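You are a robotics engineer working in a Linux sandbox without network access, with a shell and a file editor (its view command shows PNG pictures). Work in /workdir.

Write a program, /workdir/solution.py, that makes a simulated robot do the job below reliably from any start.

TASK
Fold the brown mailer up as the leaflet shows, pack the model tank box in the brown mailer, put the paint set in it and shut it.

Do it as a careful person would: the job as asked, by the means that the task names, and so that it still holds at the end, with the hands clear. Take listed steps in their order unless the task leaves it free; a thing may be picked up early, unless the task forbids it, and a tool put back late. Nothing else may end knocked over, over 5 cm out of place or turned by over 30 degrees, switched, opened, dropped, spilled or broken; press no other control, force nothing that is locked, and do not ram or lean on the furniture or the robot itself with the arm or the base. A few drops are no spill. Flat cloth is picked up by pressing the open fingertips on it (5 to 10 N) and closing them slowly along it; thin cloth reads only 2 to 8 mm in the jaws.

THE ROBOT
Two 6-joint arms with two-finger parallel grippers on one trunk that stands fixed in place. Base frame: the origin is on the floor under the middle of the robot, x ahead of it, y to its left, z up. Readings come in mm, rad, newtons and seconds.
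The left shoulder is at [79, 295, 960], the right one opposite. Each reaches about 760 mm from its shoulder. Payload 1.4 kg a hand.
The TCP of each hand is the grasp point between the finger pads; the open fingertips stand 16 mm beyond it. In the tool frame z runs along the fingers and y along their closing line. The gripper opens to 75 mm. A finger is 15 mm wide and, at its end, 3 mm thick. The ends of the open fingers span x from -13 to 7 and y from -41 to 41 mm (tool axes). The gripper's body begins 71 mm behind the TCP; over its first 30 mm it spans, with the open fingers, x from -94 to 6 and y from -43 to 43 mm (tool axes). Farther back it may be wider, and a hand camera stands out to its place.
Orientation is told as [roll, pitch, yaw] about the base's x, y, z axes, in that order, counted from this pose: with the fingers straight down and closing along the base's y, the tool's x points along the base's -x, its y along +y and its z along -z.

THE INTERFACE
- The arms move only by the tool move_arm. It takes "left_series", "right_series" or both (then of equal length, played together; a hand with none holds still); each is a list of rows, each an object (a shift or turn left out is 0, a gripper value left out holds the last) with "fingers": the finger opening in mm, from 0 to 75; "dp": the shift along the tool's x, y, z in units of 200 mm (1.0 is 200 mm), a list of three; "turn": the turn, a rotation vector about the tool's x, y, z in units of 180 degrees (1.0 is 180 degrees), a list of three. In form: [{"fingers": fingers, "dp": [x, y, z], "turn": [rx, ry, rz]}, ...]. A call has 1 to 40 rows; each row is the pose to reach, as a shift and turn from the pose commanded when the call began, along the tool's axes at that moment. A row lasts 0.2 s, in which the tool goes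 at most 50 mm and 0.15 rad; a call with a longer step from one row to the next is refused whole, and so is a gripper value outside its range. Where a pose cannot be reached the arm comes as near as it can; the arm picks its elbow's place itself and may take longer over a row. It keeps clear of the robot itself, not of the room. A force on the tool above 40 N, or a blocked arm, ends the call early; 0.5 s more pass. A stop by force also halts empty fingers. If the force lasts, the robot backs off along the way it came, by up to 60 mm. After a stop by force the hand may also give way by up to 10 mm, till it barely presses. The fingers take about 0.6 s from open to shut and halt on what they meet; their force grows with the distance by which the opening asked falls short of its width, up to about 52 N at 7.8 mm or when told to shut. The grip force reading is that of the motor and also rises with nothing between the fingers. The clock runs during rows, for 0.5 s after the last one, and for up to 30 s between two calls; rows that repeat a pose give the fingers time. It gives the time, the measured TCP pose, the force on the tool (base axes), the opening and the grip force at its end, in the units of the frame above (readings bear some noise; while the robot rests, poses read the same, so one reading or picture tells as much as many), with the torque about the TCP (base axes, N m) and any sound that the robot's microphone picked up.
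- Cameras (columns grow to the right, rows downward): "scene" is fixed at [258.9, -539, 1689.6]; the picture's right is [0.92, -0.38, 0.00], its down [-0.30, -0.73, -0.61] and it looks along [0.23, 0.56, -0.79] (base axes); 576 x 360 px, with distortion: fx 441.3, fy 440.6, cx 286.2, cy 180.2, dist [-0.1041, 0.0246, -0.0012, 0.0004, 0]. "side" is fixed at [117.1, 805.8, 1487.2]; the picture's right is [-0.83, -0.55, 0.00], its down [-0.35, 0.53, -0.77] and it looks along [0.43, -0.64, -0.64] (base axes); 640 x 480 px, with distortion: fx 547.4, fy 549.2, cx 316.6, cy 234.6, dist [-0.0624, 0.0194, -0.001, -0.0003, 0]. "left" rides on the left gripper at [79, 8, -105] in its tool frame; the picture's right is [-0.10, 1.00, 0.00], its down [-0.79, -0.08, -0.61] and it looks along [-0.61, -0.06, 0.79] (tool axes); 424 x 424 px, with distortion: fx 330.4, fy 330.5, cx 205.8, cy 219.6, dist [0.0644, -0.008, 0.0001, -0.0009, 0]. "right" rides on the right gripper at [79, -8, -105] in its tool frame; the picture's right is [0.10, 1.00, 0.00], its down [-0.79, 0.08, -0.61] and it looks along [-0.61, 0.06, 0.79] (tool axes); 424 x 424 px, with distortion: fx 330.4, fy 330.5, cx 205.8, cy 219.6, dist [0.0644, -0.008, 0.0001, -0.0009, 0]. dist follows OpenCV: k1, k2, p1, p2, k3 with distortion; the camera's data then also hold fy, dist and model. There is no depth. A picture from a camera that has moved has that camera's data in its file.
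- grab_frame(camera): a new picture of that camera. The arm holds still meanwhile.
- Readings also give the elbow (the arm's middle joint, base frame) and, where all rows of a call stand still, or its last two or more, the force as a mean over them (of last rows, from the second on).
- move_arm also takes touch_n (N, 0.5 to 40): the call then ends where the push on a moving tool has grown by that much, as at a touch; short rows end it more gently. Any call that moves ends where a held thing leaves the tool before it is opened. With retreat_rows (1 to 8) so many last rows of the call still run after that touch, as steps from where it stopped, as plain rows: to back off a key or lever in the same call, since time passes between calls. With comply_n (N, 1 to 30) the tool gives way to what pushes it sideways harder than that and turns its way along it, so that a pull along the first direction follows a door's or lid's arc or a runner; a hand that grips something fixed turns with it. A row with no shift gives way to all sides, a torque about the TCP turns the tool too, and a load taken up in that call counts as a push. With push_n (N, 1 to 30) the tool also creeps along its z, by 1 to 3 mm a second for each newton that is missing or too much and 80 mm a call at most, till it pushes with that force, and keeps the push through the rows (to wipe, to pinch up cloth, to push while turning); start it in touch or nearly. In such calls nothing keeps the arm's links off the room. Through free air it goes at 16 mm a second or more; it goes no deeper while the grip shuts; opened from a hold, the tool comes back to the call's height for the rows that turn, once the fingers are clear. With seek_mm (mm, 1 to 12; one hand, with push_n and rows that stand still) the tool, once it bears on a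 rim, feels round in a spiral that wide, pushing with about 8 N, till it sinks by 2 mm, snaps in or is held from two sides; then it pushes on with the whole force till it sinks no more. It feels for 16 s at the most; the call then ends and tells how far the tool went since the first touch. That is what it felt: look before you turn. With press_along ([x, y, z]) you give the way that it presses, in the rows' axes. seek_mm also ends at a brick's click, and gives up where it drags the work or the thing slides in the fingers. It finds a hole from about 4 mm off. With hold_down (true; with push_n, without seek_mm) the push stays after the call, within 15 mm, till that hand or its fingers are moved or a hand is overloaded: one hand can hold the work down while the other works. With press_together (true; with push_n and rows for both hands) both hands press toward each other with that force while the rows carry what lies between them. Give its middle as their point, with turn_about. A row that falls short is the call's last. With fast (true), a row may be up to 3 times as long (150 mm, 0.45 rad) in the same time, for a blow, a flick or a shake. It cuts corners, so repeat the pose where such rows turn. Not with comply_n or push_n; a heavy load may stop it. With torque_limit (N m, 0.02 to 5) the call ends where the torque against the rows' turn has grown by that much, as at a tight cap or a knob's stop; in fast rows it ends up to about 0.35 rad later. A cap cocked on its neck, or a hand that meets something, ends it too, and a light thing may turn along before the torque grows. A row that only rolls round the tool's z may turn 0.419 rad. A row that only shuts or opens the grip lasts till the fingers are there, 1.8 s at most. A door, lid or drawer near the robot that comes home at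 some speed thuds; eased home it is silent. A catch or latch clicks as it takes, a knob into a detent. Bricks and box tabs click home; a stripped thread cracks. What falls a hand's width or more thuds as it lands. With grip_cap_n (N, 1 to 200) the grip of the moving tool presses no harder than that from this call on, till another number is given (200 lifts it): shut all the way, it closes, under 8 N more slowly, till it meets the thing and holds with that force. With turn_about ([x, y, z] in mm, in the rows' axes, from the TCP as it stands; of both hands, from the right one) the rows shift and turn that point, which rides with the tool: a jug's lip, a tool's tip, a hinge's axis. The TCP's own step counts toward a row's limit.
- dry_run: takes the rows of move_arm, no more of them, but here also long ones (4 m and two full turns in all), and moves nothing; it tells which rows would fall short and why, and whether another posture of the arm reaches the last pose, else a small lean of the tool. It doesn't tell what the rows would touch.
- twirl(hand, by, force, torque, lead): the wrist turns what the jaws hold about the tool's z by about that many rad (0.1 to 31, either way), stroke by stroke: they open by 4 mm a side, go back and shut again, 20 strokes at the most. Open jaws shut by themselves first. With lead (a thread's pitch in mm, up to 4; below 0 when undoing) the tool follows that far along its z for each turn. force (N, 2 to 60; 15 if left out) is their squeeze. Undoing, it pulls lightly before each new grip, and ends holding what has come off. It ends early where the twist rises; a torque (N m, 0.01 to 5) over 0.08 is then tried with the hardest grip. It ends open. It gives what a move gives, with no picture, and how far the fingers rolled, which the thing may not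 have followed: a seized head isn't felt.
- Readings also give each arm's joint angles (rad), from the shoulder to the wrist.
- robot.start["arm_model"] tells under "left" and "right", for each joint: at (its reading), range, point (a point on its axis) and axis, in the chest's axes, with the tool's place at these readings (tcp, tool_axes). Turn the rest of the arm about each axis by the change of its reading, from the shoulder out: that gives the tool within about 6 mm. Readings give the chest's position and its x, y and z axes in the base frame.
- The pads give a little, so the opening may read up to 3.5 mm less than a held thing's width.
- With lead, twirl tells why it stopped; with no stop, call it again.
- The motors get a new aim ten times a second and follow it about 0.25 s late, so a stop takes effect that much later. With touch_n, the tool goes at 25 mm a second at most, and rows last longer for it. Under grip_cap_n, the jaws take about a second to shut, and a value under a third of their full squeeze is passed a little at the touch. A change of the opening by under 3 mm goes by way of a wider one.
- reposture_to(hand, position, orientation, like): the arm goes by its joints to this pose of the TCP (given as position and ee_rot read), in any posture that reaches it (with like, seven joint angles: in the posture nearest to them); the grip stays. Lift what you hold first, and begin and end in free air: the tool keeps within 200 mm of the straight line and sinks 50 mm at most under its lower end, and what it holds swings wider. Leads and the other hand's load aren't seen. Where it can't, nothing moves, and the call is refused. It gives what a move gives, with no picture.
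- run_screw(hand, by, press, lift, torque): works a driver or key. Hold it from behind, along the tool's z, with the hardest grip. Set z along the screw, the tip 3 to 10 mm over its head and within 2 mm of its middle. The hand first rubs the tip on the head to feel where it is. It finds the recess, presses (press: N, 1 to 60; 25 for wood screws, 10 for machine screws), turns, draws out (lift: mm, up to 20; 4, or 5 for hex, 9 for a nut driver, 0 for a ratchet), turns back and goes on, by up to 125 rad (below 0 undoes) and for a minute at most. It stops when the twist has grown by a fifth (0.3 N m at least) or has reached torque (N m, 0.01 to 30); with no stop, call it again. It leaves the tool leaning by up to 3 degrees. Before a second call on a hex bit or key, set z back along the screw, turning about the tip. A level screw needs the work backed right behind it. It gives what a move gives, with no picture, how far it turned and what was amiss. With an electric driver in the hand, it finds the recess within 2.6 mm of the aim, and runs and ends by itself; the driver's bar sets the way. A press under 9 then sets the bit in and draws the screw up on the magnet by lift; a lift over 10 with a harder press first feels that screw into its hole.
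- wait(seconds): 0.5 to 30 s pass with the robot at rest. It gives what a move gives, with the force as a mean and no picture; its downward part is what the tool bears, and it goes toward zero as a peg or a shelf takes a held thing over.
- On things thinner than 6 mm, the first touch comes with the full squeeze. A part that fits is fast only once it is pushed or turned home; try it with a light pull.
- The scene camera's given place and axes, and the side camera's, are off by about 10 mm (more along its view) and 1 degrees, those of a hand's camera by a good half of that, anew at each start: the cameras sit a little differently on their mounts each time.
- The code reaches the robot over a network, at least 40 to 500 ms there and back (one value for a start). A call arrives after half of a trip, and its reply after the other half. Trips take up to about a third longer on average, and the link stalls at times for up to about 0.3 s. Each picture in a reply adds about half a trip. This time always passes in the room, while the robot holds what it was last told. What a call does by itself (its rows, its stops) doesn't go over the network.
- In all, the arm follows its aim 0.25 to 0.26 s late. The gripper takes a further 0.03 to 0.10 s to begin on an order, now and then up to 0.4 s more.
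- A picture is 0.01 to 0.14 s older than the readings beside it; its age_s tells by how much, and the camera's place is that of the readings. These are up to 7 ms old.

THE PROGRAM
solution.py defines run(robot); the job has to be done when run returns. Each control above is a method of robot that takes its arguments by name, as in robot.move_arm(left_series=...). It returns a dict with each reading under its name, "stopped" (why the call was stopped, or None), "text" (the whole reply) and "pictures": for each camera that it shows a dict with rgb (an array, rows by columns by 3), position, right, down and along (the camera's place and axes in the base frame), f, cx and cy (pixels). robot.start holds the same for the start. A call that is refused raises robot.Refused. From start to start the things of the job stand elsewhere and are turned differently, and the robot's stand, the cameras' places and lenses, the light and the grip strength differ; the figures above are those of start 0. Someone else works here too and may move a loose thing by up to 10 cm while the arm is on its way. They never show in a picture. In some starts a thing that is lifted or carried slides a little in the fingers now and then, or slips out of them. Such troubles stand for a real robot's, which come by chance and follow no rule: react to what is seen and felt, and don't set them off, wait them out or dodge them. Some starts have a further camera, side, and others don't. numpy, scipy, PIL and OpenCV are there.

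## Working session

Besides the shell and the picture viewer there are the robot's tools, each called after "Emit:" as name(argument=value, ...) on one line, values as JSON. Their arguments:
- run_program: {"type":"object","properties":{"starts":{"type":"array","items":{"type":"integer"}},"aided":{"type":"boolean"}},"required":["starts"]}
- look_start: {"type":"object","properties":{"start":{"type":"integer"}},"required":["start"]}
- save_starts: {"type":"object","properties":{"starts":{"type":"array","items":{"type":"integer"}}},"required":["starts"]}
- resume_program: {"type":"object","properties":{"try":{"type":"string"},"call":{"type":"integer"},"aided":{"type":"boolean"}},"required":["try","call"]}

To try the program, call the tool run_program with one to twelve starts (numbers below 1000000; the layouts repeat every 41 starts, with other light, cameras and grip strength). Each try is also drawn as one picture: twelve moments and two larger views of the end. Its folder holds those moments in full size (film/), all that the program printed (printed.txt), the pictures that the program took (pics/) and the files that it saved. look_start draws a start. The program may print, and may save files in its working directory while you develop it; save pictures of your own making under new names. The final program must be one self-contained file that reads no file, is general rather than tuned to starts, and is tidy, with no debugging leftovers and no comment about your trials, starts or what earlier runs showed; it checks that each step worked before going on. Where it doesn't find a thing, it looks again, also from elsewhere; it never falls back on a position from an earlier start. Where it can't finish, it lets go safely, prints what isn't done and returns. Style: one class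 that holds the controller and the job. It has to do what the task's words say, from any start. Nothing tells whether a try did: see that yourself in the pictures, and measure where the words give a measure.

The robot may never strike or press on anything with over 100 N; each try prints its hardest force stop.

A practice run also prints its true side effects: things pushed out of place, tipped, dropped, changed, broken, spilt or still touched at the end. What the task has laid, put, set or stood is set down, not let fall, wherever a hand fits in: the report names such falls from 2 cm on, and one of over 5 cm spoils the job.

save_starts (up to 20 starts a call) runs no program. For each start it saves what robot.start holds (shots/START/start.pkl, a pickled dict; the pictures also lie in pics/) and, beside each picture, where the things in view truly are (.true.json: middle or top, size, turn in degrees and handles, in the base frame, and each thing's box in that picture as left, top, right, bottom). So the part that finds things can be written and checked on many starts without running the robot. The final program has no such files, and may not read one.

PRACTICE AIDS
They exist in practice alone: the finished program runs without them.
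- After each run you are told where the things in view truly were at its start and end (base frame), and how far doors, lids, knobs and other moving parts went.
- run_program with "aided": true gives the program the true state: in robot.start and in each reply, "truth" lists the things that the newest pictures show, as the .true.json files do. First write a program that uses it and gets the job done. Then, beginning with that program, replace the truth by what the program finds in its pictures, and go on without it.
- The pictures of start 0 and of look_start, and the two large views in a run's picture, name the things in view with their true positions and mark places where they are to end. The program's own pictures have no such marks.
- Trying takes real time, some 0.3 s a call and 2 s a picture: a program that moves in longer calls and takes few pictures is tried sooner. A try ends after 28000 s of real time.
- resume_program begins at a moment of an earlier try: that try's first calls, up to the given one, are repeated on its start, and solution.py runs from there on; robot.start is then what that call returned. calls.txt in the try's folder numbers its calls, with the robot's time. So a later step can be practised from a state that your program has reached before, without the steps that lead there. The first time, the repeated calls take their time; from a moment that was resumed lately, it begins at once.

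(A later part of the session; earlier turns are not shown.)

```bash
cd /workdir; cat src/c_model.py src/d_find.py
```

```text
    # ------------------------------------------------------------------ the mailer's model

    @staticmethod
    def cut_panels():
        def panel(name, parent, pivot, across, outline):
            outline = np.array(outline, float)
            normals = unit((np.roll(outline, -1, 0) - outline) @ [[0, -1], [1, 0]])
            return Panel(name, parent, np.r_[pivot, CARD / 2], np.array([across[1], -across[0], 0.0]), outline, normals,
                         (normals * outline).sum(1))

        panels = [panel("base", None, (0, 0), (0, 0), BASE)] + [panel(*row) for row in PANELS[:4]]
        middle = [p.name for p in panels]
        for hand, side in SIDE.items():
            for name, parent, pivot, across, outline in PANELS[4:]:
                flip = np.array([side, 1])
                panels.append(panel(f"{hand} {name}", parent if parent in middle else f"{hand} {parent}",
                                    flip * pivot, flip * across, (flip * outline)[::side]))
        return panels

    def box(self):
        return frame(Rotation.from_euler("xyz", self.state[POSE][:3]).as_matrix(), self.state[POSE][3:])

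    def side(self, hand, pose=None):
        """The mailer's frame with u towards that hand."""
        return (self.box() if pose is None else pose) @ np.diag([SIDE[hand], 1.0, 1.0, 1.0])

    def crease(self, name, towards, poses=None):
        """A frame on the panel's crease that rides with its parent: u along it, the way of `towards`; v across it."""
        panel = self.panels[self.index[name]]
        pose = (self.panel_poses() if poses is None else poses)[self.index[panel.parent]]
        along = panel.axis * np.sign(pose[:3, :3] @ panel.axis @ towards)
        return pose @ frame(np.array([along, np.cross(Z, panel.axis), Z]).T, panel.pivot * (1, 1, 0))

    def fold(self, name):
        return float(np.degrees(self.state[FOLDS][self.index[name] - 1]))

    def panel_poses(self):
        """For each panel, the pose that takes the flat blank's coordinates to the base frame."""
        poses = [self.box()]
        for panel, angle in zip(self.panels[1:], self.state[FOLDS]):
            rotation = cv2.Rodrigues(panel.axis * angle)[0]
            poses.append(poses[self.index[panel.parent]] @ frame(rotation, panel.pivot - rotation @ panel.pivot))
        return np.array(poses)

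    def restart(self, where, values, deviations):
        """Sets part of the state anew, unrelated to all that is known."""
        where = np.arange(len(self.state))[where]
        self.state[where] = values
        self.spread[where, :] = self.spread[:, where] = 0
        self.spread[where, where] = np.square(deviations)

    def expect(self, name, degrees, doubt):
        self.known[self.index[name] - 1] = degrees
        self.restart(FOLDS.start + self.index[name] - 1, np.radians(degrees), np.radians(doubt))

    def place(self, pose, doubt):
        """Takes the mailer to lie on the table about there."""
        yaw = np.arctan2(pose[1, 0], pose[0, 0])
        self.restart(POSE, [0, 0, yaw, pose[0, 3], pose[1, 3], TABLE], [1e-3, 1e-3, doubt / 150, doubt, doubt, 0.1])

    def edge_marks(self):
        """Points along the cut edges and the creases, each with its panel and the direction out of that."""
        marks = []
        for k, panel in enumerate(self.panels[1:], 1):
            corners = panel.outline
            for n, (first, second) in enumerate(zip(corners, np.roll(corners, -1, 0))):
                count = max(1, int(np.linalg.norm(second - first) / 5))
                for part in (np.arange(count) + 0.5) / count:
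                    point, crease = first + part * (second - first), n == len(corners) - 1
                    joined = any(p.parent == panel.name and (p.normals @ (point + 2.5 * panel.normals[n]) < p.limits).all()
                                 for p in self.panels)
                    notch = np.hypot(point[0], point[1] + 112) < 13
                    slot = abs(abs(point[0]) - 88) < 3 and abs(point[1]) < 14 or abs(point[0]) > 215 and abs(point[1]) < 12
                    if (crease or not joined) and not (notch or slot):
                        marks.append((k, self.index[panel.parent] if crease else k, *point, *panel.normals[n],
                                      panel.name.endswith(("top", "inner"))))
        marks = np.array(marks)
        flat, owners, mates = np.zeros((len(marks), 1)), marks[:, 0].astype(int), marks[:, 1].astype(int)
        moved = np.eye(len(self.panels), dtype=bool)
        for k, panel in enumerate(self.panels[1:], 1):
            moved[k] |= moved[self.index[panel.parent]]
        return {"panel": owners, "mate": mates, "point": np.c_[marks[:, 2:4], flat + CARD / 2], "out": np.c_[marks[:, 4:6], flat],
                "crease": owners != mates, "double": marks[:, 6] > 0, "moved": moved[mates, 1:]}

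    # ------------------------------------------------------------------ finding things

    def in_sight(self, shot, pose, points):
        """The points' pixels, and whether they fall inside the picture."""
        pixels, size = self.project(shot, pose, points), np.array(shot["red"].shape[::-1])
        ahead = unit(points - pose[:3, 3]) @ pose[:3, 2] > 0.7
        return pixels, ahead & (np.abs(pixels - size / 2) < size / 2 - 2).all(-1)

    def plan(self, shot, image, height=0.0):
        """The image laid out on the cells of the table's plane; zero where the camera does not see."""
        pixels, seen = self.in_sight(shot, self.camera_pose(shot)[0], CELLS + height * Z)
        return self.sample(image.astype(np.float32), pixels) * seen

    def search(self, shots, within=None):
        """Tries the mailer's shadow, as each camera would cast it on the table, at every place and turn, or near ones only."""
        plans = [np.pad(self.plan(shot, shot["card"] * 1.0 - shot["table"]), 70) for shot in shots]
        eyes = [self.camera_pose(shot)[0][:3, 3] for shot in shots]
        best, middle = (-np.inf, None), self.box()[:3, 3]
        allowed = (np.abs(CELLS - middle) < within if within else np.abs(CELLS - (430, 0, TABLE)) < (230, 330, 1)).all(-1)
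        corners = [carry(inverse(self.box()) @ pose, np.c_[panel.outline, np.full(len(panel.outline), CARD)])
                   for panel, pose in zip(self.panels, self.panel_poses())]
        for yaw in np.degrees(self.state[POSE][2]) + (np.arange(-15, 16, 3) if within else np.arange(-180, 180, 3)):
            scores = 0
            for plan, eye in zip(plans, eyes):
                shadow = np.zeros((141, 141), np.float32)
                for points in corners:
                    rays = carry(frame(turn(Z, yaw), middle), points) - eye
                    cast = eye + rays * (TABLE - eye[2]) / np.minimum(rays[:, 2:], -30) - middle
                    cv2.fillPoly(shadow, [np.round(16 * (cast[:, 1::-1] / CELL + 70)).astype(np.int32)], 1.0, shift=4)
                scores = scores + cv2.matchTemplate(plan, 2 * shadow - cv2.dilate(shadow, np.ones((9, 9))), cv2.TM_CCORR)
            cell = np.unravel_index(np.where(allowed, scores, -np.inf).argmax(), scores.shape)
            if scores[cell] > best[0]:
                best = (scores[cell], frame(turn(Z, yaw), CELLS[cell]))
        return best[1]

    def table_edge(self, shots):
        """Where the bright table top begins, coming from the robot."""
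        rise = 0
        for shot in shots:
            top, seen = (self.plan(shot, image) for image in (shot["table"], np.ones(shot["red"].shape)))
            rise = rise + (top * np.roll(top, -2, 0) * np.roll(top, -6, 0) * np.roll(seen - top, 2, 0)).sum(1)
        ahead = CELLS[:, 0, 0]
        return ahead[np.where((ahead > 120) & (ahead < 420), gaussian_filter1d(rise, 1.5), -1).argmax()] - CELL / 2

    @staticmethod
    def coloured(shot, name):
        red, green, blue = shot["colour"].transpose(2, 0, 1) + 6
        if name == TANK:
            return (green > 1.08 * red) & (green > 1.1 * blue)
        return (red > 1.4 * green) & (red - blue < 1.2 * (red - green))

    def fit_block(self, shot, name, start, free):
        """Moves the thing's block, in the free directions, until it spans its colour's patch; gives its pose and misfit."""
        camera, size = self.camera_pose(shot)[0], SIZE[name]
        block = np.array([(u, v, z) for u in (-0.5, 0.5) for v in (-0.5, 0.5) for z in (0, 1)]) * size
        around = [(*(0.85 * size[0] * np.array(polar(a))), size[2] / 2) for a in range(0, 360, 30)]
        window = cv2.fillPoly(np.zeros(shot["red"].shape, np.uint8),
                              [self.project(shot, camera, carry(start, around)).astype(np.int32)], 1)
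        _, labels, stats, _ = cv2.connectedComponentsWithStats(window * self.coloured(shot, name))
        areas = stats[:, cv2.CC_STAT_AREA] * (np.arange(len(stats)) > 0)
        if areas.max() < 20:
            return start, np.inf
        ways = np.array(polar(np.arange(0, 360, 10)))
        extent = (np.argwhere(areas[labels] > 0.03 * areas.max())[:, ::-1] @ ways).max(0)

        def pose(x):
            return start @ screw(x[:-1] @ np.diag([0.02] * 3 + [1] * 3)[free])

        def misfit(x):
            spans = (self.project(shot, camera, carry(pose(x), block)) @ ways).max(0)
            return np.r_[spans + x[-1] - extent, 3 * x[-1], 0.03 * x[:-1]]

        found = least_squares(misfit, np.zeros(len(free) + 1), loss="soft_l1")
        scale = np.linalg.norm(start[:3, 3] - camera[:3, 3]) / shot["focal"][0]
        return pose(found.x), scale * np.sqrt(np.mean(found.fun[:len(extent)] ** 2))

    def see_thing(self, shot, name, height=0.0):
        """The thing's pose, if it lies flat at that height, and the misfit in mm, which is infinite if it is not in view."""
        size = SIZE[name]
        plan = self.plan(shot, self.coloured(shot, name), height + size[2])
        plan *= (np.abs(CELLS[..., :2] - (self.edge + 270, self.lane + 110)) < (290, 500)).all(-1)
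        share = cv2.GaussianBlur(plan, (0, 0), 35 / CELL)
        if share.max() < 0.04:
            return None, np.inf
        guess = CELLS[np.unravel_index(share.argmax(), share.shape)] + height * Z
        return min((self.fit_block(shot, name, frame(turn(Z, yaw), guess), [2, 3, 4])
                    for yaw in (0, 45, 90, 135)), key=lambda found: found[1])
```

```bash
cd /workdir; cat src/d_see.py src/e_look.py
```

```text
    # ------------------------------------------------------------------ seeing

    def snap(self, camera):
        return self.prepare(camera, self.robot.grab_frame(camera=camera)["pictures"][camera])

    def prepare(self, camera, picture):
        axes = Rotation.from_matrix(np.array([picture[key] for key in ("right", "down", "along")]).T).as_matrix()
        shot = {"camera": camera, "pose": frame(axes, picture["position"]), "rgb": picture["rgb"],
                "focal": np.array([picture["f"], picture.get("fy", picture["f"])]),
                "centre": np.array([picture["cx"], picture["cy"]]), "dist": np.array(picture.get("dist", np.zeros(5)))}
        if camera in HANDS:
            shot.update(joints=self.read_joints(camera), opening=self.opening[camera],
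                        pose=inverse(self.read_pose(camera)) @ shot["pose"])
        colour = gaussian_filter(picture["rgb"].astype(np.float32), (0.7, 0.7, 0))
        pale = (np.ptp(colour, axis=2) < 0.3 * colour.max(2)) & (colour[..., 2] > 0.7 * np.percentile(colour[..., 2], 98))
        pale &= colour.max(2) < 250
        if pale.mean() > 0.03:
            self.white[camera] = unit(np.median(colour[pale], axis=0)) * 3 ** 0.5
        shot["colour"] = colour = colour / self.white.get(camera, 1.0)
        red, green, blue = colour.transpose(2, 0, 1)
        card = (red - blue > 0.28 * red) & (green > 0.6 * red) & (red > 30)
        share = (red - blue) / (red + 8) * (green > 0.55 * red) * (green < red)
        level = np.median(share[card]) if card.any() else 0.45
        dark = 0.55 * np.median(red[card]) if card.any() else 70
        shot.update(red=red, card=card, tint=np.clip(share / level, 0, 1), dark=dark,
                    table=(np.ptp(colour, axis=2) < 0.2 * red) & (green > 1.15 * dark))
        return shot

    def camera_pose(self, shot):
        """The camera's true pose, and how each of its unknowns would move it (turn, shift at the origin)."""
        camera, twists = shot["camera"], np.zeros((len(self.state), 6))
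        pose = shot["pose"]
        if camera in HANDS:
            tool, axes, points = self.true_chain(camera, shot["joints"])
            twists[ZERO[camera]] = np.c_[axes, np.cross(points, axes)]
            pose = tool @ pose
        for where in (MOUNT[camera], WOBBLE):
            pose = pose @ screw(self.state[where])
            axes = pose[:3, :3].T
            twists[where] = np.block([[axes, np.cross(pose[:3, 3], axes)], [np.zeros((3, 3)), axes]])
        return pose, twists

    @staticmethod
    def project(shot, pose, points):
        local = carry(inverse(pose), points)
        x, y = (local[..., k] / np.maximum(local[..., 2], 1.0) for k in (0, 1))
        k1, k2, p1, p2, _ = shot["dist"]
        r2 = np.minimum(x * x + y * y, 1.5)
        radial = 1 + k1 * r2 + k2 * r2 * r2
        return np.stack([x * radial + 2 * p1 * x * y + p2 * (r2 + 2 * x * x),
                         y * radial + 2 * p2 * x * y + p1 * (r2 + 2 * y * y)], -1) * shot["focal"] + shot["centre"]

    @staticmethod
    def sample(image, pixels):
        return map_coordinates(image, [pixels[..., 1], pixels[..., 0]], order=1, mode="nearest")

    def learn_fingertips(self, shot):
        """Finds the two open fingertips in a hand's picture, which tells where its camera sits."""
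        where, level = MOUNT[shot["camera"]], np.median(shot["red"][shot["card"]]) if shot["card"].any() else 150
        tips = np.array([(6.0, side * (shot["opening"] / 2 + 1.4), 14.0) for side in (-1, 1)])

        def pixels(mount):
            return self.project(shot, shot["pose"] @ screw(mount), tips)

        for k, guess in enumerate(pixels(self.state[where])):
            left, top = np.maximum(guess.astype(int) - (35, 40), 0)
            window = cv2.resize(shot["red"][top:top + 90, left:left + 70], None, fx=4, fy=4, interpolation=cv2.INTER_CUBIC)
            finger = np.percentile(window[-60:], 10)
            dark = cv2.morphologyEx((window < (finger + level) / 2).astype(np.uint8), cv2.MORPH_OPEN, np.ones((7, 7)))
            labels = cv2.connectedComponents(dark)[1]
            rows, columns = np.nonzero((labels == np.bincount(labels[-1], dark[-1]).argmax()) & (dark > 0))
            if len(rows) < 2000 or rows.min() < 8 or np.ptp(columns[rows < rows.min() + 28]) > 50:
                continue
            seen = np.array([columns[rows < rows.min() + 8].mean() - 1.5, rows.min() - 2]) / 4 + (left, top)
            now = pixels(self.state[where])[k]
            slope = np.zeros((2, len(self.state)))
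            slope[:, where] = np.array([(pixels(self.state[where] + d)[k] - now) / 1e-4 for d in 1e-4 * np.eye(6)]).T
            doubt = slope @ self.spread @ slope.T + 0.7 ** 2 * np.eye(2)
            if (seen - now) @ np.linalg.solve(doubt, seen - now) < 20:
                gain = self.spread @ slope.T @ np.linalg.inv(doubt)
                self.state += gain @ (seen - now)
                self.spread -= gain @ slope @ self.spread

    def card_hits(self, eye, points, poses):
        """For each panel and point, how far along the line from the eye the panel is met (1 at the point), or inf."""
        parts = []
        for panel, pose in zip(self.panels, poses):
            start, ends = (eye - pose[:3, 3]) @ pose[:3, :3], (points - pose[:3, 3]) @ pose[:3, :3]
            part = (CARD / 2 - start[2]) / (ends[:, 2] - start[2] + 1e-9)
            hits = start[:2] + part[:, None] * (ends[:, :2] - start[:2])
            parts.append(np.where((part > 0) & ((hits @ panel.normals.T - panel.limits).max(1) < 0), part, np.inf))
        return np.array(parts)

    def edges_in_view(self, shot, among=True):
        """The marks that the picture should show: their numbers, kinds, places on their panels, pixels and normals."""
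        camera, poses, marks = self.camera_pose(shot)[0], self.panel_poses(), self.marks
        numbers = np.nonzero(np.ones(len(marks["panel"]), bool) & among)[0]
        owners, mates, crease = (marks[key][numbers] for key in ("panel", "mate", "crease"))
        own, mate, eye = poses[owners], poses[mates], camera[:3, 3]
        points = np.einsum("nij,nj->ni", own[:, :3, :3], marks["point"][numbers]) + own[:, :3, 3]
        out, onward = (np.einsum("nij,nj->ni", pose[:, :3, :3], marks["out"][numbers]) for pose in (own, mate))
        rays, along = unit(points - eye), np.cross(own[:, :3, 2], out)
        across = unit(np.cross(along, rays))
        across *= np.where(dot(across, out) < 0, -1, 1)[:, None]
        face, other = (pose[:, :3, 2] * -np.sign(dot(pose[:, :3, 2], rays))[:, None] for pose in (own, mate))
        flat = crease & (dot(out, onward) > 0.9)
        inner = crease & (dot(across, onward) > 0)
        rim = np.where(crease, 1, np.abs(dot(face, across)))[:, None] * across
        lying = ~crease & (points[:, 2] < TABLE + 2 * CARD) & (face[:, 2] > 0.9)
        points = points + CARD / 2 * np.select([inner[:, None], lying[:, None]], [unit(face + other), face], rim)
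        hits = self.card_hits(eye, points, poses)
        hits[owners, np.arange(len(numbers))] = hits[mates, np.arange(len(numbers))] = np.inf
        distance = np.linalg.norm(points - eye, axis=1)
        beside = points + across * (1 + 4 * distance / shot["focal"][0])[:, None]
        kinds = np.where(flat, GROOVE, np.where(self.card_hits(eye, beside, poses).min(0) < np.inf, STEP, OUTLINE))
        pixels, size = self.project(shot, camera, points), np.array(shot["red"].shape[::-1])
        tangents = self.project(shot, camera, points + along) - pixels
        normals = unit(tangents @ [[0, -1], [1, 0]])
        normals *= np.sign(dot(self.project(shot, camera, points + across) - pixels, normals))[:, None]
        seen = (hits.min(0) > 1 - 1 / distance) & (rays @ camera[:3, 2] > 0.3) & (np.abs(pixels - size / 2) < size / 2 - 8).all(1)
        seen &= ~(flat & marks["double"][numbers]) & (np.abs(dot(along, rays)) < 0.95)
        local = np.einsum("nji,nj->ni", own[:, :3, :3], points - own[:, :3, 3])
        return Edges(*(column[seen] for column in (numbers, kinds, local, pixels, normals)))

    def edge_strength(self, shot, edges, reach):
        """Steps across each edge, how much the picture looks like such an edge there, and whether it speaks against it."""
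        steps, size = np.arange(-reach - 8, reach + 8.01, 0.5), np.array(shot["red"].shape[::-1])
        lines = edges.pixels[:, None] + edges.normals[:, None] * steps[:, None]
        sideways = (edges.normals @ [[0, -1], [1, 0]])[:, None]
        red, tint = (np.mean([self.sample(shot[key], lines + d * sideways) for d in (-2.5, 0, 2.5)], axis=0)
                     for key in ("red", "tint"))
        light = np.log(red + 4)
        outline = -2 * gaussian_filter1d(tint, 1.5, order=1, axis=1) / 0.12
        outline *= (np.roll(tint, 7, 1) > 0.6) & (np.roll(tint, -9, 1) < 0.4) & (np.roll(red, -12, 1) > shot["dark"])
        card = (np.roll(tint, 9, 1) > 0.5) & (np.roll(tint, -9, 1) > 0.5)
        step = 2 * np.abs(gaussian_filter1d(light, 2, order=1, axis=1)) / 0.04 * card
        groove = 150 * gaussian_filter1d(light, 4, order=2, axis=1) * card / 0.1
        strength = np.select([edges.kinds[:, None] == OUTLINE, edges.kinds[:, None] == STEP], [outline, step], groove)
        inside = (np.abs(lines - size / 2) < size / 2 - 3).all(-1)
        covered = (np.minimum(np.roll(red, 7, 1), np.roll(red, -7, 1)) < shot["dark"]) & ~card
        wrong = (np.roll(tint, 7, 1) < 0.3) & (np.roll(red, 7, 1) > shot["dark"])
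        kept = np.abs(steps) <= reach
        strength *= np.roll(inside, -12, 1) & np.roll(inside, 9, 1)
        return steps[kept], strength[:, kept], np.where(wrong, 1.5, np.where(covered, 0, 0.5))[:, len(steps) // 2]

    def support(self, shot, among=True):
        """How well the picture bears out these marks."""
        edges = self.edges_in_view(shot, among)
        if not len(edges.numbers):
            return 0.0
        steps, strength, against = self.edge_strength(shot, edges, 2.5)
        gain = (np.minimum(strength, 1.5) * (1 - (steps / 4) ** 2)).max(1) - against
        return float(gain[edges.kinds != GROOVE].sum())

    def edge_errors(self, shot, edges):
        """How far the marks lie from their edges (pixels), and how that changes with the state."""
        (pose, twists), poses = self.camera_pose(shot), self.panel_poses()
        own = poses[self.marks["panel"][edges.numbers]]
        points = np.einsum("nij,nj->ni", own[:, :3, :3], edges.points) + own[:, :3, 3]
        pixels = self.project(shot, pose, points)
        slopes = np.stack([dot(self.project(shot, pose, points + 0.01 * axis) - pixels, edges.normals) / 0.01 for axis in np.eye(3)], 1)
        axes = np.array([poses[0][:3, 0], poses[0][:3, 1], Z])
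        twists = -twists
        twists[POSE] = np.block([[axes, np.cross(poses[0][:3, 3], axes)], [np.zeros((3, 3)), np.eye(3)]])
        for k, (panel, link) in enumerate(zip(self.panels[1:], poses[1:]), FOLDS.start):
            axis = link[:3, :3] @ panel.axis
            twists[k] = np.r_[axis, np.cross(carry(link, panel.pivot), axis)]
        jacobian = np.c_[np.cross(points, slopes), slopes] @ twists.T
        jacobian[:, FOLDS] *= self.marks["moved"][edges.numbers]
        return dot(pixels - edges.pixels, edges.normals), jacobian

    def find_edges(self, shot, reach, among):
        """Looks across each mark in view for its edge; only outlines are trusted from far off."""
        edges = self.edges_in_view(shot, among)
        steps, strength, _ = self.edge_strength(shot, edges, reach)
        best = (np.minimum(strength, 2 + 0.1 * strength) * (1 - 0.4 * np.abs(steps) / reach)).argmax(1).clip(1, len(steps) - 2)
        before, peak, after = (strength[np.arange(len(best)), best + k] for k in (-1, 0, 1))
        offsets = steps[best] + 0.5 * np.clip(0.5 * (before - after) / np.minimum(before - 2 * peak + after, -1e-9), -1, 1)
        found = (peak > 0.7) & (np.abs(offsets) < reach - 0.3) & ((edges.kinds == OUTLINE) | (reach <= 6))
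        edges = edges._replace(pixels=edges.pixels + edges.normals * offsets[:, None])
        return Edges(*(column[found] for column in edges))

    def draw_in(self, shot, prior, reaches, among=True):
        """Draws the state towards the edges in the picture; gives what is then known of it."""
        knowledge = np.linalg.inv(self.spread)
        for reach in reaches:
            edges = self.find_edges(shot, reach, among)
            scale = np.maximum(np.where(edges.kinds == STEP, 1.8, 0.9), reach / 4)
            for _ in range(3):
                errors, jacobian = self.edge_errors(shot, edges)
                weights = 1 / (scale ** 2 + errors ** 2)
                curvature = knowledge + jacobian.T @ (jacobian * weights[:, None])
                self.state -= np.linalg.solve(curvature, jacobian.T @ (errors * weights) + knowledge @ (self.state - prior))
        return curvature

    def scan(self, shot, course):
        """Tries the folds at each stage of the course that they may have taken, and keeps the likeliest."""
        numbers = np.array([self.index[name] - 1 for name in course])
        where, stages = FOLDS.start + numbers, np.radians(list(course.values())).T
        riding, expected = self.marks["moved"][:, numbers].any(1), self.state[where]
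        step = 0.04 if riding.sum() < 100 else 0.025
        tried = np.vstack([np.linspace(a, b, int(np.abs(b - a).max() / step) + 2) for a, b in zip(stages, stages[1:])])
        scores = []
        for angles in tried:
            self.state[where] = angles
            scores.append(self.support(shot, riding) - 2 * np.abs(angles - expected).max())
        self.restart(where, tried[np.argmax(scores)], 0.07)

    def fit(self, shot, reaches, courses=(), start=None):
        """Brings the model into line with the picture; gives the share of its outline that the picture bears out."""
        self.restart(WOBBLE, 0, [0.004] * 3 + [0.9] * 3)
        prior, unsure = self.state.copy(), [self.index[name] - 1 for course in courses for name in course]
        if start is not None:
            self.state[POSE] += (0, 0, rotvec(start[:3, :3] @ self.box()[:3, :3].T)[2], *(start - self.box())[:3, 3])
        self.draw_in(shot, prior, reaches, ~self.marks["moved"][:, unsure].any(1))
        for course in courses:
            self.scan(shot, course)
        prior[FOLDS][unsure] = self.state[FOLDS][unsure]
        self.spread = np.linalg.inv(self.draw_in(shot, prior, (6, 4, 3)))
        return self.support(shot) / ((self.edges_in_view(shot).kinds != GROOVE).sum() + 20)

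    # ------------------------------------------------------------------ looking

    def within_reach(self, hand, spot):
        """The spot, drawn towards the middle of the hand's range until the arm is at ease there."""
        way = np.array([350, -SIDE[hand] * 170, max(880, spot.pose[2, 3])]) - spot.pose[:3, 3]
        for part in np.linspace(0, 1, 9):
            nearer = spot._replace(pose=frame(position=part * way) @ spot.pose)
            joints, margin = self.solve(hand, nearer.pose)
            if margin > 0.15 and self.gaps(hand, joints, spot.opening)[1:3].min() > 30:
                break
        return nearer

    def fit_or_keep(self, shot, *how, **more):
        """Fits the model to the picture, but leaves it as it was unless the picture bears the result out."""
        kept = self.state.copy(), self.spread.copy()
        if self.fit(shot, *how, **more) > 0.38:
            return True
        self.state, self.spread = kept
        return False

    def check(self, shot, *folds):
        """Measures the mailer anew; the named folds may have gone anywhere, the others may have crept from their known angles."""
        self.place(self.box(), 8)
        for panel, degrees in zip(self.panels[1:], self.known):
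            fast = panel.name.split()[0] in self.latched and not panel.name.endswith("wing")
            self.expect(panel.name, degrees, 1 if fast or abs(degrees) < 5 else 4)
        courses = [COURSES[name] for name in folds]
        if not (self.fit_or_keep(shot, (30, 18, 10, 6), courses)
                or self.fit_or_keep(shot, (18, 10, 6), courses, self.search([shot], 70))):
            return False
        for course in courses:
            self.known[[self.index[name] - 1 for name in course]] = [self.fold(name) for name in course]
        return True

    def look(self, hand, *folds, high=False):
        """Measures the mailer from the hand's side; if it is not there, searches the table and looks again."""
        shots = []
        for lofty in (high, True, high):
            if shots:
                self.place(self.search(shots + [self.snap(camera) for camera in self.cameras]), 20)
            point, tilt = ((165, -40, 225), (0, 33, 10)) if lofty else ((120, -20, 110), (0, 10, 10))
            off = (np.degrees(self.state[POSE][2]) + 270) % 360 - 180
            base = self.side(hand, frame(turn(Z, np.clip(off, -40, 40) * (abs(off) < 50) - 90), self.box()[:3, 3]))
            self.travel(**{hand: self.within_reach(hand, self.spot(base, point, self.tilted(*tilt), 75))})
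            shots.append(self.snap(hand))
            if self.check(shots[-1], *folds):
                return shots[-1]
        raise Trouble("the mailer is not to be seen")

    def calibrate(self):
        """Each hand looks at the flat blank from several postures, which gives its joint zeros and its camera's mount."""
        base = frame(turn(Z, -90), np.clip(self.box()[:3, 3], (340, -60, TABLE), (440, 80, TABLE)))
        views = [((110, 0, 120), 0, 10, 15), ((95, -10, 90), -80, 15, 15), ((110, 20, 80), 0, 35, -25),
                 ((110, 0, 90), -45, 5, 35), ((100, 30, 110), 30, 30, 25)]
        shots = []
        for n, (point, *angles) in enumerate(views):
            self.travel(**{hand: self.within_reach(hand, self.spot(self.side(hand, base), point, self.tilted(*angles), 75))
                           for hand in HANDS})
            for hand in HANDS:
                shot = self.snap(hand)
                self.learn_fingertips(shot)
                if (n > 1 and self.fit_or_keep(shot, (20, 12, 6))
                        or self.fit_or_keep(shot, (25, 15, 8, 5), start=self.search([shot], 100 if n == 0 else 45))):
                    shots.append(shot)
        if min(sum(shot["camera"] == hand for shot in shots) for hand in HANDS) < 4:
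            raise Trouble("the hands' cameras do not agree on the blank")
        return shots

    def view(self, hand, point):
        base = self.facing(hand, point)
        spots = [self.spot(base, (75 + 4 * (pitch - 12), 0, 115), self.tilted(0, pitch), 75) for pitch in (12, 20, 28, 36)]
        spot = next((spot for spot in spots if self.solve(hand, spot.pose)[1] > 0.2), spots[-1])
        self.travel(**{hand: self.within_reach(hand, spot)})
        return self.snap(hand)

    def likely_places(self, name):
        """Where to look for the thing: where it was last seen, where the fixed cameras see it, and all over the table."""
        if name in self.things:
            yield self.things[name][:3, 3]
        for camera in self.cameras:
            pose = self.see_thing(self.snap(camera), name)[0]
            if pose is not None:
                yield pose[:3, 3]
        for ahead, aside in ((150, 280), (380, 200), (150, 60), (400, 0)):
            yield np.array([self.edge + ahead, self.lane - SIDE[PACKER[name]] * aside, TABLE])

    def find_thing(self, name):
        """Measures the thing on the table from close by."""
        for place in self.likely_places(name):
            for _ in range(2):
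                pose, misfit = self.see_thing(self.view(PACKER[name], place), name)
                if pose is None:
                    break
                self.things[name] = pose
                if misfit < 2.5 and np.linalg.norm(pose[:3, 3] - place) < 60:
                    return
                place = pose[:3, 3]
        raise Trouble(f"the {name} is not to be seen")
```

```bash
cd /workdir; cat src/e_job.py
```

```text
    # ------------------------------------------------------------------ small moves

    @staticmethod
    def tilted(yaw, pitch, roll=0, swing=0):
        """Tool axes: fingers down and the camera `yaw` degrees from +u; the wrist then leant to +u, to -v, swung about z."""
        return turn(Z, swing) @ turn(U, roll) @ turn(V, pitch) @ turn(Z, yaw) @ np.diag([1.0, -1.0, -1.0])

    @staticmethod
    def flap(along, radius, degrees, outside=0.0):
        """A point of a panel folded that far, in its crease's frame, and the way that folds it further."""
        c, s = polar(degrees)
        return np.array([along, radius * c + outside * s, CARD / 2 + radius * s - outside * c]), np.array([0, -s, c])

    def supposing(self, **folds):
        """The panels' poses if these creases stood at these angles."""
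        kept = self.state.copy()
        for name, degrees in folds.items():
            self.state[FOLDS.start + self.index[name.replace("_", " ")] - 1] = np.radians(degrees)
        poses, self.state = self.panel_poses(), kept
        return poses

    def outside(self, hand, name, u, v, depth, folds, base=None):
        """A point off the panel's outer face (u, v as on the blank, u towards the hand) and its inward normal."""
        pose = inverse(self.side(hand) if base is None else base) @ self.supposing(**folds)[self.index[name]]
        return carry(pose, (SIDE[hand] * u, v, -depth)), pose[:3, 2]

    def mark_room(self, edge):
        """Notes the table's front edge, and keeps the arms off the leaflet, which leans at the back beside the blank."""
        beside = self.box()[1, 3]
        self.edge, self.lane = edge, np.clip(beside, -105, 90)
        foot = frame(turn(V, 36), (edge + 305, beside + 400, TABLE))
        self.obstacles = [(foot @ frame(position=(50, 0, 165)), (50, 290, 165))]

    def site(self, yaw, nearest, margin, rightward=0):
        """A place for the mailer, no nearer to the robot than `nearest` and `margin` behind the table's edge."""
        lane = self.lane - rightward
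        return frame(turn(Z, yaw + 0.04 * lane), (max(nearest, self.edge + margin), lane, TABLE))

    def park(self, *hands):
        self.travel(**{hand: Spot(frame(turn(Z, SIDE[hand] * 60) @ DOWN, (300, -SIDE[hand] * 300, 940)), 75, np.zeros(6))
                       for hand in hands})

    def hold_down(self, hand, u, v, pitch, opening, swing=0):
        """Pins the card to the table with both open fingertips."""
        base, rotation = self.side(hand), self.tilted(0, pitch, 0, swing)
        self.travel(**{hand: self.spot(base, (u, v, 25), rotation, opening, POINT)})
        self.land(hand, self.spot(base, (u, v, CARD), rotation, opening, POINT, -11 * Z))

    def ease(self, hand, spots, clear_of=slice(2, 3)):
        """Above zero if the hand reaches all these spots and keeps clear there (of the room, or of what else gaps tells)."""
        found = [self.solve(hand, spot.pose) for spot in spots]
        clear = min(self.gaps(hand, joints, spots[0].opening)[clear_of].min() for joints, _ in found)
        return min(min(margin for _, margin in found) - 0.15, (clear - 8) / 80, 0.2)

    def check_grip(self, hand, what, cap=200):
        """Gives the fingers time to shut on a single layer of card, and shuts them anew if they hold it too weakly."""
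        for _ in range(3):
            if self.reading[hand + "_opening"] < 6:
                if self.reading[hand + "_grip_force"] > min(cap, 40) * 0.6:
                    break
                self.grip(hand, 8, cap)
            self.grip(hand, 0, cap, rest=3)
        if not 0.8 < self.reading[hand + "_opening"] < 6:
            raise Trouble(f"the {hand} hand missed {what}")

    def lift_off(self, hand, rise=30):
        self.leave(hand, self.here(hand, rise * Z))

    def drag(self, target):
        """Slides and turns the blank to the target under the fingertips of both hands, set far apart."""
        now = self.box()
        spin = np.degrees(rotvec(target[:3, :3] @ now[:3, :3].T))[2]
        poses = [frame(turn(Z, part * spin) @ now[:3, :3], now[:3, 3] + part * (target - now)[:3, 3]) for part in np.linspace(0, 1, 5)]
        spans = [way * np.array(span) for span in ((119, 0, 0), (109, 80, 0), (0, 90, 0), (-109, 80, 0)) for way in (1, -1)]
        span = min(spans, key=lambda span: (poses[2][:3, :3] @ unit(span))[1])
        places = {hand: np.array([carry(pose, SIDE[hand] * span + CARD * Z) for pose in poses]) for hand in HANDS}
        pulls = {hand: 3.8 * np.gradient(places[hand], axis=0) for hand in HANDS}
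        pulls = {hand: pull / np.maximum(np.linalg.norm(pull, axis=1, keepdims=True) / 3.8, 2) for hand, pull in pulls.items()}

        def spot(hand, k, swing, rise=0, push=(0, 0, 0)):
            base = self.side(hand, frame(turn(Z, SIDE[hand] * -swing - 90), places[hand][k]))
            return self.spot(base, rise * Z, self.tilted(0, 28), 30, POINT, base[:3, :3].T @ push)

        swings = {hand: max((0, 20, 40, 60), key=lambda swing: self.ease(hand, [spot(hand, k, swing) for k in (0, 4)]))
                  for hand in HANDS}
        self.travel(**{hand: spot(hand, 0, swings[hand], 22) for hand in HANDS})
        for hand in HANDS:
            places[hand] += Z * self.land(hand, spot(hand, 0, swings[hand], push=-8 * Z))
        stages = range(5)
        for _ in range(2):
            self.move(pace=12, rest=1, **{hand: [spot(hand, k, swings[hand], 0, pulls[hand][k] - 8 * Z) for k in stages] for hand in HANDS})
            misses = {hand: (carry(self.tool(hand), POINT) - places[hand][4]) * (1, 1, 0) for hand in HANDS}
            if max(map(np.linalg.norm, misses.values())) < 5:
                break
            stages, pulls = [4], {hand: pulls[hand] - 0.12 * misses[hand] for hand in HANDS}
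        self.move(pace=15, **{hand: [self.here(hand)] * 2 + [self.here(hand, 30 * Z)] for hand in HANDS})
        self.place(target, 10)

    # ------------------------------------------------------------------ the long walls

    def pry_front(self, hand):
        """One fingertip pins the base behind the crease, the other presses on the front wall's edge and rolls it up."""
        crease, point, span = self.crease("front", SIDE[hand] * -V), np.array([35, -8, CARD]), WALL + 8
        pitch = 10 if self.fold("front") < 8 else 35

        def spot(roll, opening, gap, press=12, rise=0):
            return self.spot(crease, point + rise * Z, self.tilted(0, pitch, roll), opening, near_pad(gap), -press * Z)

        self.travel(**{hand: spot(-3, 75, 75, 0, 20 + self.fold("front") / 2)})
        self.settle(hand)
        point[2] += self.land(hand, spot(-3, 75, 75))
        self.move(cap=13, rest=3, **{hand: spot(-3, span - 22, span - 2)})
        gap = self.reading[hand + "_opening"]
        roll = max([26] + [roll for roll in range(28, 42, 2) if self.solve(hand, spot(roll, 75, gap).pose)[1] > 0.24])
        self.move(**{hand: spot(roll, span - 22, gap)})
        self.move(rest=2, cap=200, **{hand: spot(roll - 6, 75, gap, 0)})
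        self.move(pace=15, **{hand: spot(10, 75, span, 0, 35)})
        self.expect("front", self.fold("front") + 6, 5)

    def swing_front(self, hand, target):
        """The far pad swings the front wall up by its edge; the hand grips it, slides the blank home and bends it far in."""
        crease, start = self.crease("front", SIDE[hand] * -V), self.fold("front")
        shallow = min(14, self.flap(0, WALL, start, 1.5)[0][2] - 7)

        def at_edge(degrees, force=0, squeeze=0, shift=(0, 0, 0)):
            point, onward = self.flap(38, WALL, degrees, 1.5)
            depth = np.interp(degrees, (40, 70), (shallow, 30)) * np.r_[0, polar(78)]
            return self.spot(crease, point - depth + shift, self.tilted(0, 35, -12), 45, far_pad(45),
                             force * onward + squeeze * np.cross(U, onward))

        def gripping(degrees, gap=3, opening=0, push=(0, 0, 0), radius=30):
            point = self.flap(38, radius, degrees, 1.5)[0]
            return self.spot(crease, point, self.tilted(0, 35, degrees - 90), opening, far_pad(gap), push)

        self.hold_down(OTHER[hand], 45, 4, 38, 62)
        self.travel(**{hand: at_edge(start, shift=(0, 10, 22))})
        self.move(pace=10, **{hand: at_edge(start, shift=(0, 7, 0))})
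        self.settle(hand)
        self.move(rest=2, **{hand: at_edge(start, squeeze=3)})
        self.move(pace=8, **{hand: [at_edge(a, 3.5 * min(1, (a - start) / 25), np.interp(a, (35, 60), (3, 0)))
                                    for a in np.linspace(start, 70, 7)]})
        self.move(pace=8, rest=3, **{hand: [gripping(78, 25, 25, -3 * V), gripping(78, 10, 10, -2 * V), gripping(78)]})
        self.check_grip(hand, "the front wall")
        self.lift_off(OTHER[hand])
        self.park(OTHER[hand])
        self.move(pace=10, **{hand: gripping(96)})
        self.place(target, 8)
        crease = self.crease("front", SIDE[hand] * -V)
        self.move(pace=15, **{hand: gripping(96)})
        bends = [gripping(degrees, push=-5 * Z) for degrees in (105, 115, 121, 127, 133)]
        self.move(pace=10, rest=1, **{hand: [spot for spot in bends if self.solve(hand, spot.pose)[1] > 0.14]})
        self.move(pace=10, **{hand: [gripping(degrees, push=-2 * Z) for degrees in (110, 92)]})
        self.grip(hand, 36, rest=2)
        self.move(**{hand: gripping(92, 3, 36, radius=85)})
        self.expect("front", 66, 8)

    def take_wing(self):
        """The left hand tips the blank up by its front wall, and the right one takes the lid's wing between its fingers."""
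        crease = self.crease("right wing", -U)

        def under(v, z, gap=45, opening=45):
            return self.spot(crease, (-12, v, z), self.tilted(0, 20, WING - 90), opening, far_pad(gap))

        self.travel(right=under(72, 28))
        self.move(pace=10, right=under(66, 5), left=self.on_front("left", rise=1, roll=6))
        self.settle("right")
        self.move(pace=6, right=[under(46, 5), under(38, 7), under(29, 11)])
        self.move(pace=6, left=self.on_front("left", press=7))
        self.move(pace=8, cap=14, rest=5, right=[under(28, 14, 20, 20), under(29, 15, 3, 0)])
        self.check_grip("right", "the lid's wing", 14)
        self.expect("right wing", WING, 8)

    def lift_back(self):
        """The right hand lifts the lid by its wing until the back wall's crease has given."""
        def holding(back, lid, force, wing=WING):
            poses = self.supposing(back=back, lid=lid)
            spot = self.spot(self.crease("right wing", -U - Z, poses), self.flap(-12, 33, wing, 1.5)[0],
                             self.tilted(0, 20 - 0.66 * back, wing - 90), 0, far_pad(3))
            return spot._replace(wrench=np.r_[force * poses[self.index["back"]][:3, 2], 0, 0, 0])

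        self.hold_down("left", 68, -8, 39, 52, -12)
        self.move(pace=15, right=[holding(back, min(back / 3, 8), min(1.6, back / 20)) for back in np.linspace(8, 84, 9)])
        self.move(pace=15, right=[holding(82, 8, 1.4, 5), holding(80, 8, 1.2, -18), holding(70, 5, 1, 3), holding(46, 0, 0, 16)])
        self.grip("right", 30, cap=200, rest=2)
        self.move(right=Spot(self.here("right").pose @ frame(position=-45 * Z), 30, np.zeros(6)))
        self.lift_off("left")
        self.expect("back", 42, 10)
        self.expect("right wing", 0, 6)

    def behind_lid(self, degrees, radius=111, pitch=62, force=0, inward=0, along=62, gap=0):
        """The right hand's shut fingers at the outer face of the back wall or the lid, pushing it on and towards its crease."""
        point, onward = self.flap(along, radius, degrees, 2 + gap + 12 * max(0, polar(degrees)[0]))
        return self.spot(self.crease("back", -V), point, self.tilted(-90, pitch), 0, (7, 0, 15),
                         force * onward + inward * np.cross(U, onward))

    def press_back(self, force):
        """Pushes the back wall over and presses it far down, so that it springs back to nearly upright."""
        start = self.fold("back")
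        self.hold_down("left", 165, 0, 41, 75)
        beside = self.behind_lid(start, 128, 72, along=155, gap=14)
        self.travel(right=beside._replace(pose=frame(position=30 * Z) @ beside.pose))
        self.move(pace=15, right=[beside, self.behind_lid(start, 128, 72, along=70, gap=14)])
        self.move(pace=12, right=[self.behind_lid(*row) for row in np.linspace((start, 128, 72, 0, 0, 70), (100, 114, 64, 2.3, 1.5, 64), 6)])
        down = [(116, 110, 58, 2.6, 1.5), (130, 100, 50, 3, 1.5), (138, 80, 42, 3.8, 2.5), (144, 60, 35, 7, 3.5), (150, 52, 35, 13, 4.5)]
        self.move(pace=10, right=[self.behind_lid(*row) for row in down])
        for extra in (-6, -3, 0):
            self.move(pace=10, rest=1, right=self.behind_lid(154, 51, 35, force + extra, 0.34 * (force + extra)))
        up = [(146, 52, 35, 6, 2), (138, 55, 38, 2.5, 1), (125, 58, 45, 1.5), (110, 66, 54, 0.8), (95, 72, 62), (80, 75, 62),
              (80, 85, 62, 0, 0, 150, 10)]
        self.move(pace=12, right=[self.behind_lid(*row) for row in up])
        self.lift_off("left")
        self.expect("back", 86, 6)
        for hand in HANDS:
            self.expect(f"{hand} back ear", -20, 10)

    def nudge_back(self):
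        """Brings the back wall as far forward as its crease will keep it."""
        start = self.fold("back")
        self.travel(right=self.behind_lid(start, along=150, gap=16))
        self.move(pace=15, right=[self.behind_lid(start, gap=16)] + [self.behind_lid(b, force=0.5) for b in (85, 101)]
                  + [self.behind_lid(84, gap=10), self.behind_lid(84, along=150, gap=12)])
        self.expect("back", 86, 3)

    def on_front(self, hand, gap=3, opening=0, press=0, rise=0, roll=0):
        """The hand astride the front wall; with a roll, the mailer is tipped up about that hand's side."""
        base = self.side(hand) @ frame(position=88 * U) @ frame(turn(V, roll), (0, 0, rise)) @ frame(position=-88 * U)
        point = (38, -49.5 + min(4, gap - 3), CARD if self.fold(hand + " outer") < 45 else 26)
        return self.spot(base, point, self.tilted(0, 38), opening, far_pad(gap), -press * Z)

    def hold_front(self, hand):
        """Stands the front wall upright between the fingers, which from then on hold the whole mailer."""
        self.travel(**{hand: self.on_front(hand, 52, 52, rise=75)})
        self.move(pace=15, **{hand: self.on_front(hand, 52, 52, rise=15)})
        self.settle(hand)
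        press = 6 if self.fold(hand + " outer") < 45 else 0
        self.move(pace=8, rest=1, **{hand: self.on_front(hand, 52, 52, rise=-press / 2)})
        self.move(pace=4, cap=200, rest=3, **{hand: [self.on_front(hand, gap, gap, press) for gap in (52, 40, 30, 20, 12)]
                                              + [self.on_front(hand, press=press)]})
        self.check_grip(hand, "the front wall")
        self.expect("front", 90, 2)

    def carry_to(self, hand, target):
        """The hand that holds the front wall slides the mailer to the target."""
        self.move(**{hand: self.on_front(hand, rise=3)})
        self.place(target, 5)
        self.move(pace=15, **{hand: self.on_front(hand, rise=3)})
        self.settle(hand)
        self.set_down(hand)

    def set_down(self, hand):
        """The hand that holds the front wall presses the mailer on the table."""
        self.move(pace=8, rest=1, **{hand: self.on_front(hand, rise=-4)})
        self.move(rest=1, **{hand: self.on_front(hand, press=6)})

    def drop_front(self, hand):
        self.leave(hand)
        self.grip(hand, 24, rest=2)
        self.lift_off(hand, 80)
        self.expect("front", 87 if self.fold("right outer") > 78 else 66, 4)

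    # ------------------------------------------------------------------ the sides

    def stroke_ear(self, hand, wall, tilt, end):
        """The shut fingers stroke the ear round, low down, and go back the way they came."""
        base, name = self.side(hand), f"{hand} {wall} ear"
        start, rest = self.fold(name), 0.53 * end

        def spot(degrees, force=0, gap=0, shift=(0, 0, 0)):
            point, onward = self.outside(hand, name, np.interp(degrees, (20, 60), (126, 124)), 65 if wall == "back" else -65,
                                         gap + 2 + 3 * abs(polar(degrees)[1]), {name: degrees})
            return self.spot(base, np.r_[point[:2], 16.5] + shift, self.tilted(*tilt), 0, (3, 0, 15), force * onward * (1, 1, 0))

        self.travel(**{hand: spot(start, gap=14, shift=(30, 0, 20))})
        self.move(pace=12, **{hand: spot(start, gap=14)})
        self.settle(hand)
        self.move(pace=10, rest=1, **{hand: [spot(degrees, np.interp(degrees - start, (0, 20, 190), (0, 1, 1.8)))
                                             for degrees in np.linspace(start, end, int((end - start) / 18) + 2)]})
        back = [spot(degrees, force) for degrees, force in np.linspace((end - 15, 0.8), (rest - 12, 0), 4)]
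        self.move(pace=12, **{hand: back + [spot(rest - 20, 0, 5, (25, 0, 20))]})
        self.expect(name, rest, 10)

    def roll_side(self, hand):
        """Sweeps the side flap up and over the ears, then pinches it and draws it down until its tab clicks."""
        crease, holder = self.crease(hand + " outer", -U), OTHER[hand]
        held = inverse(self.tool(holder)) @ self.box()

        def spot(point, axis=90, gap=0, opening=None, push=(0, 0, 0)):
            return self.spot(crease, point, self.tilted(0, 25, axis - 90), gap if opening is None else opening,
                             (2, gap / 2 + 2, 15.3), push)

        def flap(outer, top, inner, radius):
            folds = {hand + " outer": outer, hand + " top": top, hand + " inner": inner}
            return self.outside(hand, hand + " inner", 156 + radius, -10, 0, folds, crease)

        def curled(outer, gap=0, shift=(0, 0, 0)):
            point, onward = self.flap(10, 46, outer, 1.5 + gap)
            return self.spot(crease, point + shift, self.tilted(0, 25, -33), 70, (2, -35, 15.3), (gap == 0) * 1.5 * onward)

        start = self.fold(hand + " outer")
        if start > 30:
            self.travel(**{hand: curled(start, 10, (0, 25, 38))})
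            self.move(pace=12, **{hand: [curled(start, 10)] + [curled(outer) for outer in np.linspace(start, 89, 4)]})
        else:
            self.travel(**{hand: spot((10, 142, 30), 40)})
            self.move(pace=10, **{hand: spot((10, 140, 7), 40), holder: self.on_front(holder, rise=2, roll=4)})
            self.settle(hand)
            self.move(pace=8, **{hand: spot((10, 116, 7), 40)})
            self.set_down(holder)
            self.place(self.tool(holder) @ held, 3)
            crease, sweep = self.crease(hand + " outer", -U), []
            for folds in ((15, 6, 6), (40, 10, 10), (65, 14, 14), (86, 20, 20), (88, 40, 38), (88, 55, 45)):
                point, onward = flap(*folds, 42)
                if sum(folds) < 53:
                    point = flap(*folds, 60)[0] - 20 * np.r_[0, polar(53)]
                sweep.append(spot(point, np.clip(sum(folds) - 30, 40, 90), 70 * (sum(folds) > 160), push=0.7 * onward))
            self.move(pace=15, **{hand: sweep})
        down = [flap(90, 90, inner, radius)[0] for inner, radius in ((30, 45), (45, 48), (57, 52), (65, 55))]
        self.move(pace=10, rest=1, **{hand: [spot(point, gap=min(70, 1 - point[1])) for point in down]})
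        self.move(pace=4, rest=5, cap=200, **{hand: [spot((10, -22, 10), gap=23), spot((10, -10, 10), gap=9, opening=0)]})
        self.grip(hand, 0, cap=8, rest=2)
        self.move(pace=3, rest=2, **{hand: [spot((10, -10, 5), gap=9, opening=0, push=-force * Z) for force in (4, 8, 11)]})
        self.leave(hand)
        self.grip(hand, 28, cap=200, rest=2)
        self.lift_off(hand, 85)
        for name, degrees in (("outer", 90), ("top", 80), ("inner", 98), ("front ear", 90), ("back ear", 90)):
            self.expect(f"{hand} {name}", degrees, 5)

    def seat_side(self, hand, pitch):
        """Presses the rolled side's top strip level, with the fingers' flat ends if the hand has room to stand upright."""
        base, rotation, at = self.side(hand), self.tilted(0, pitch, 14 * (pitch < 10)), (6 * (pitch > 10), 0, 15.3)
        self.travel(**{hand: self.spot(base, (84, -8, 82), rotation, 0, at)})
        self.settle(hand)
        self.land(hand, self.spot(base, (84, -8, 64), rotation, 0, at, -14 * Z))
        self.lift_off(hand)
```

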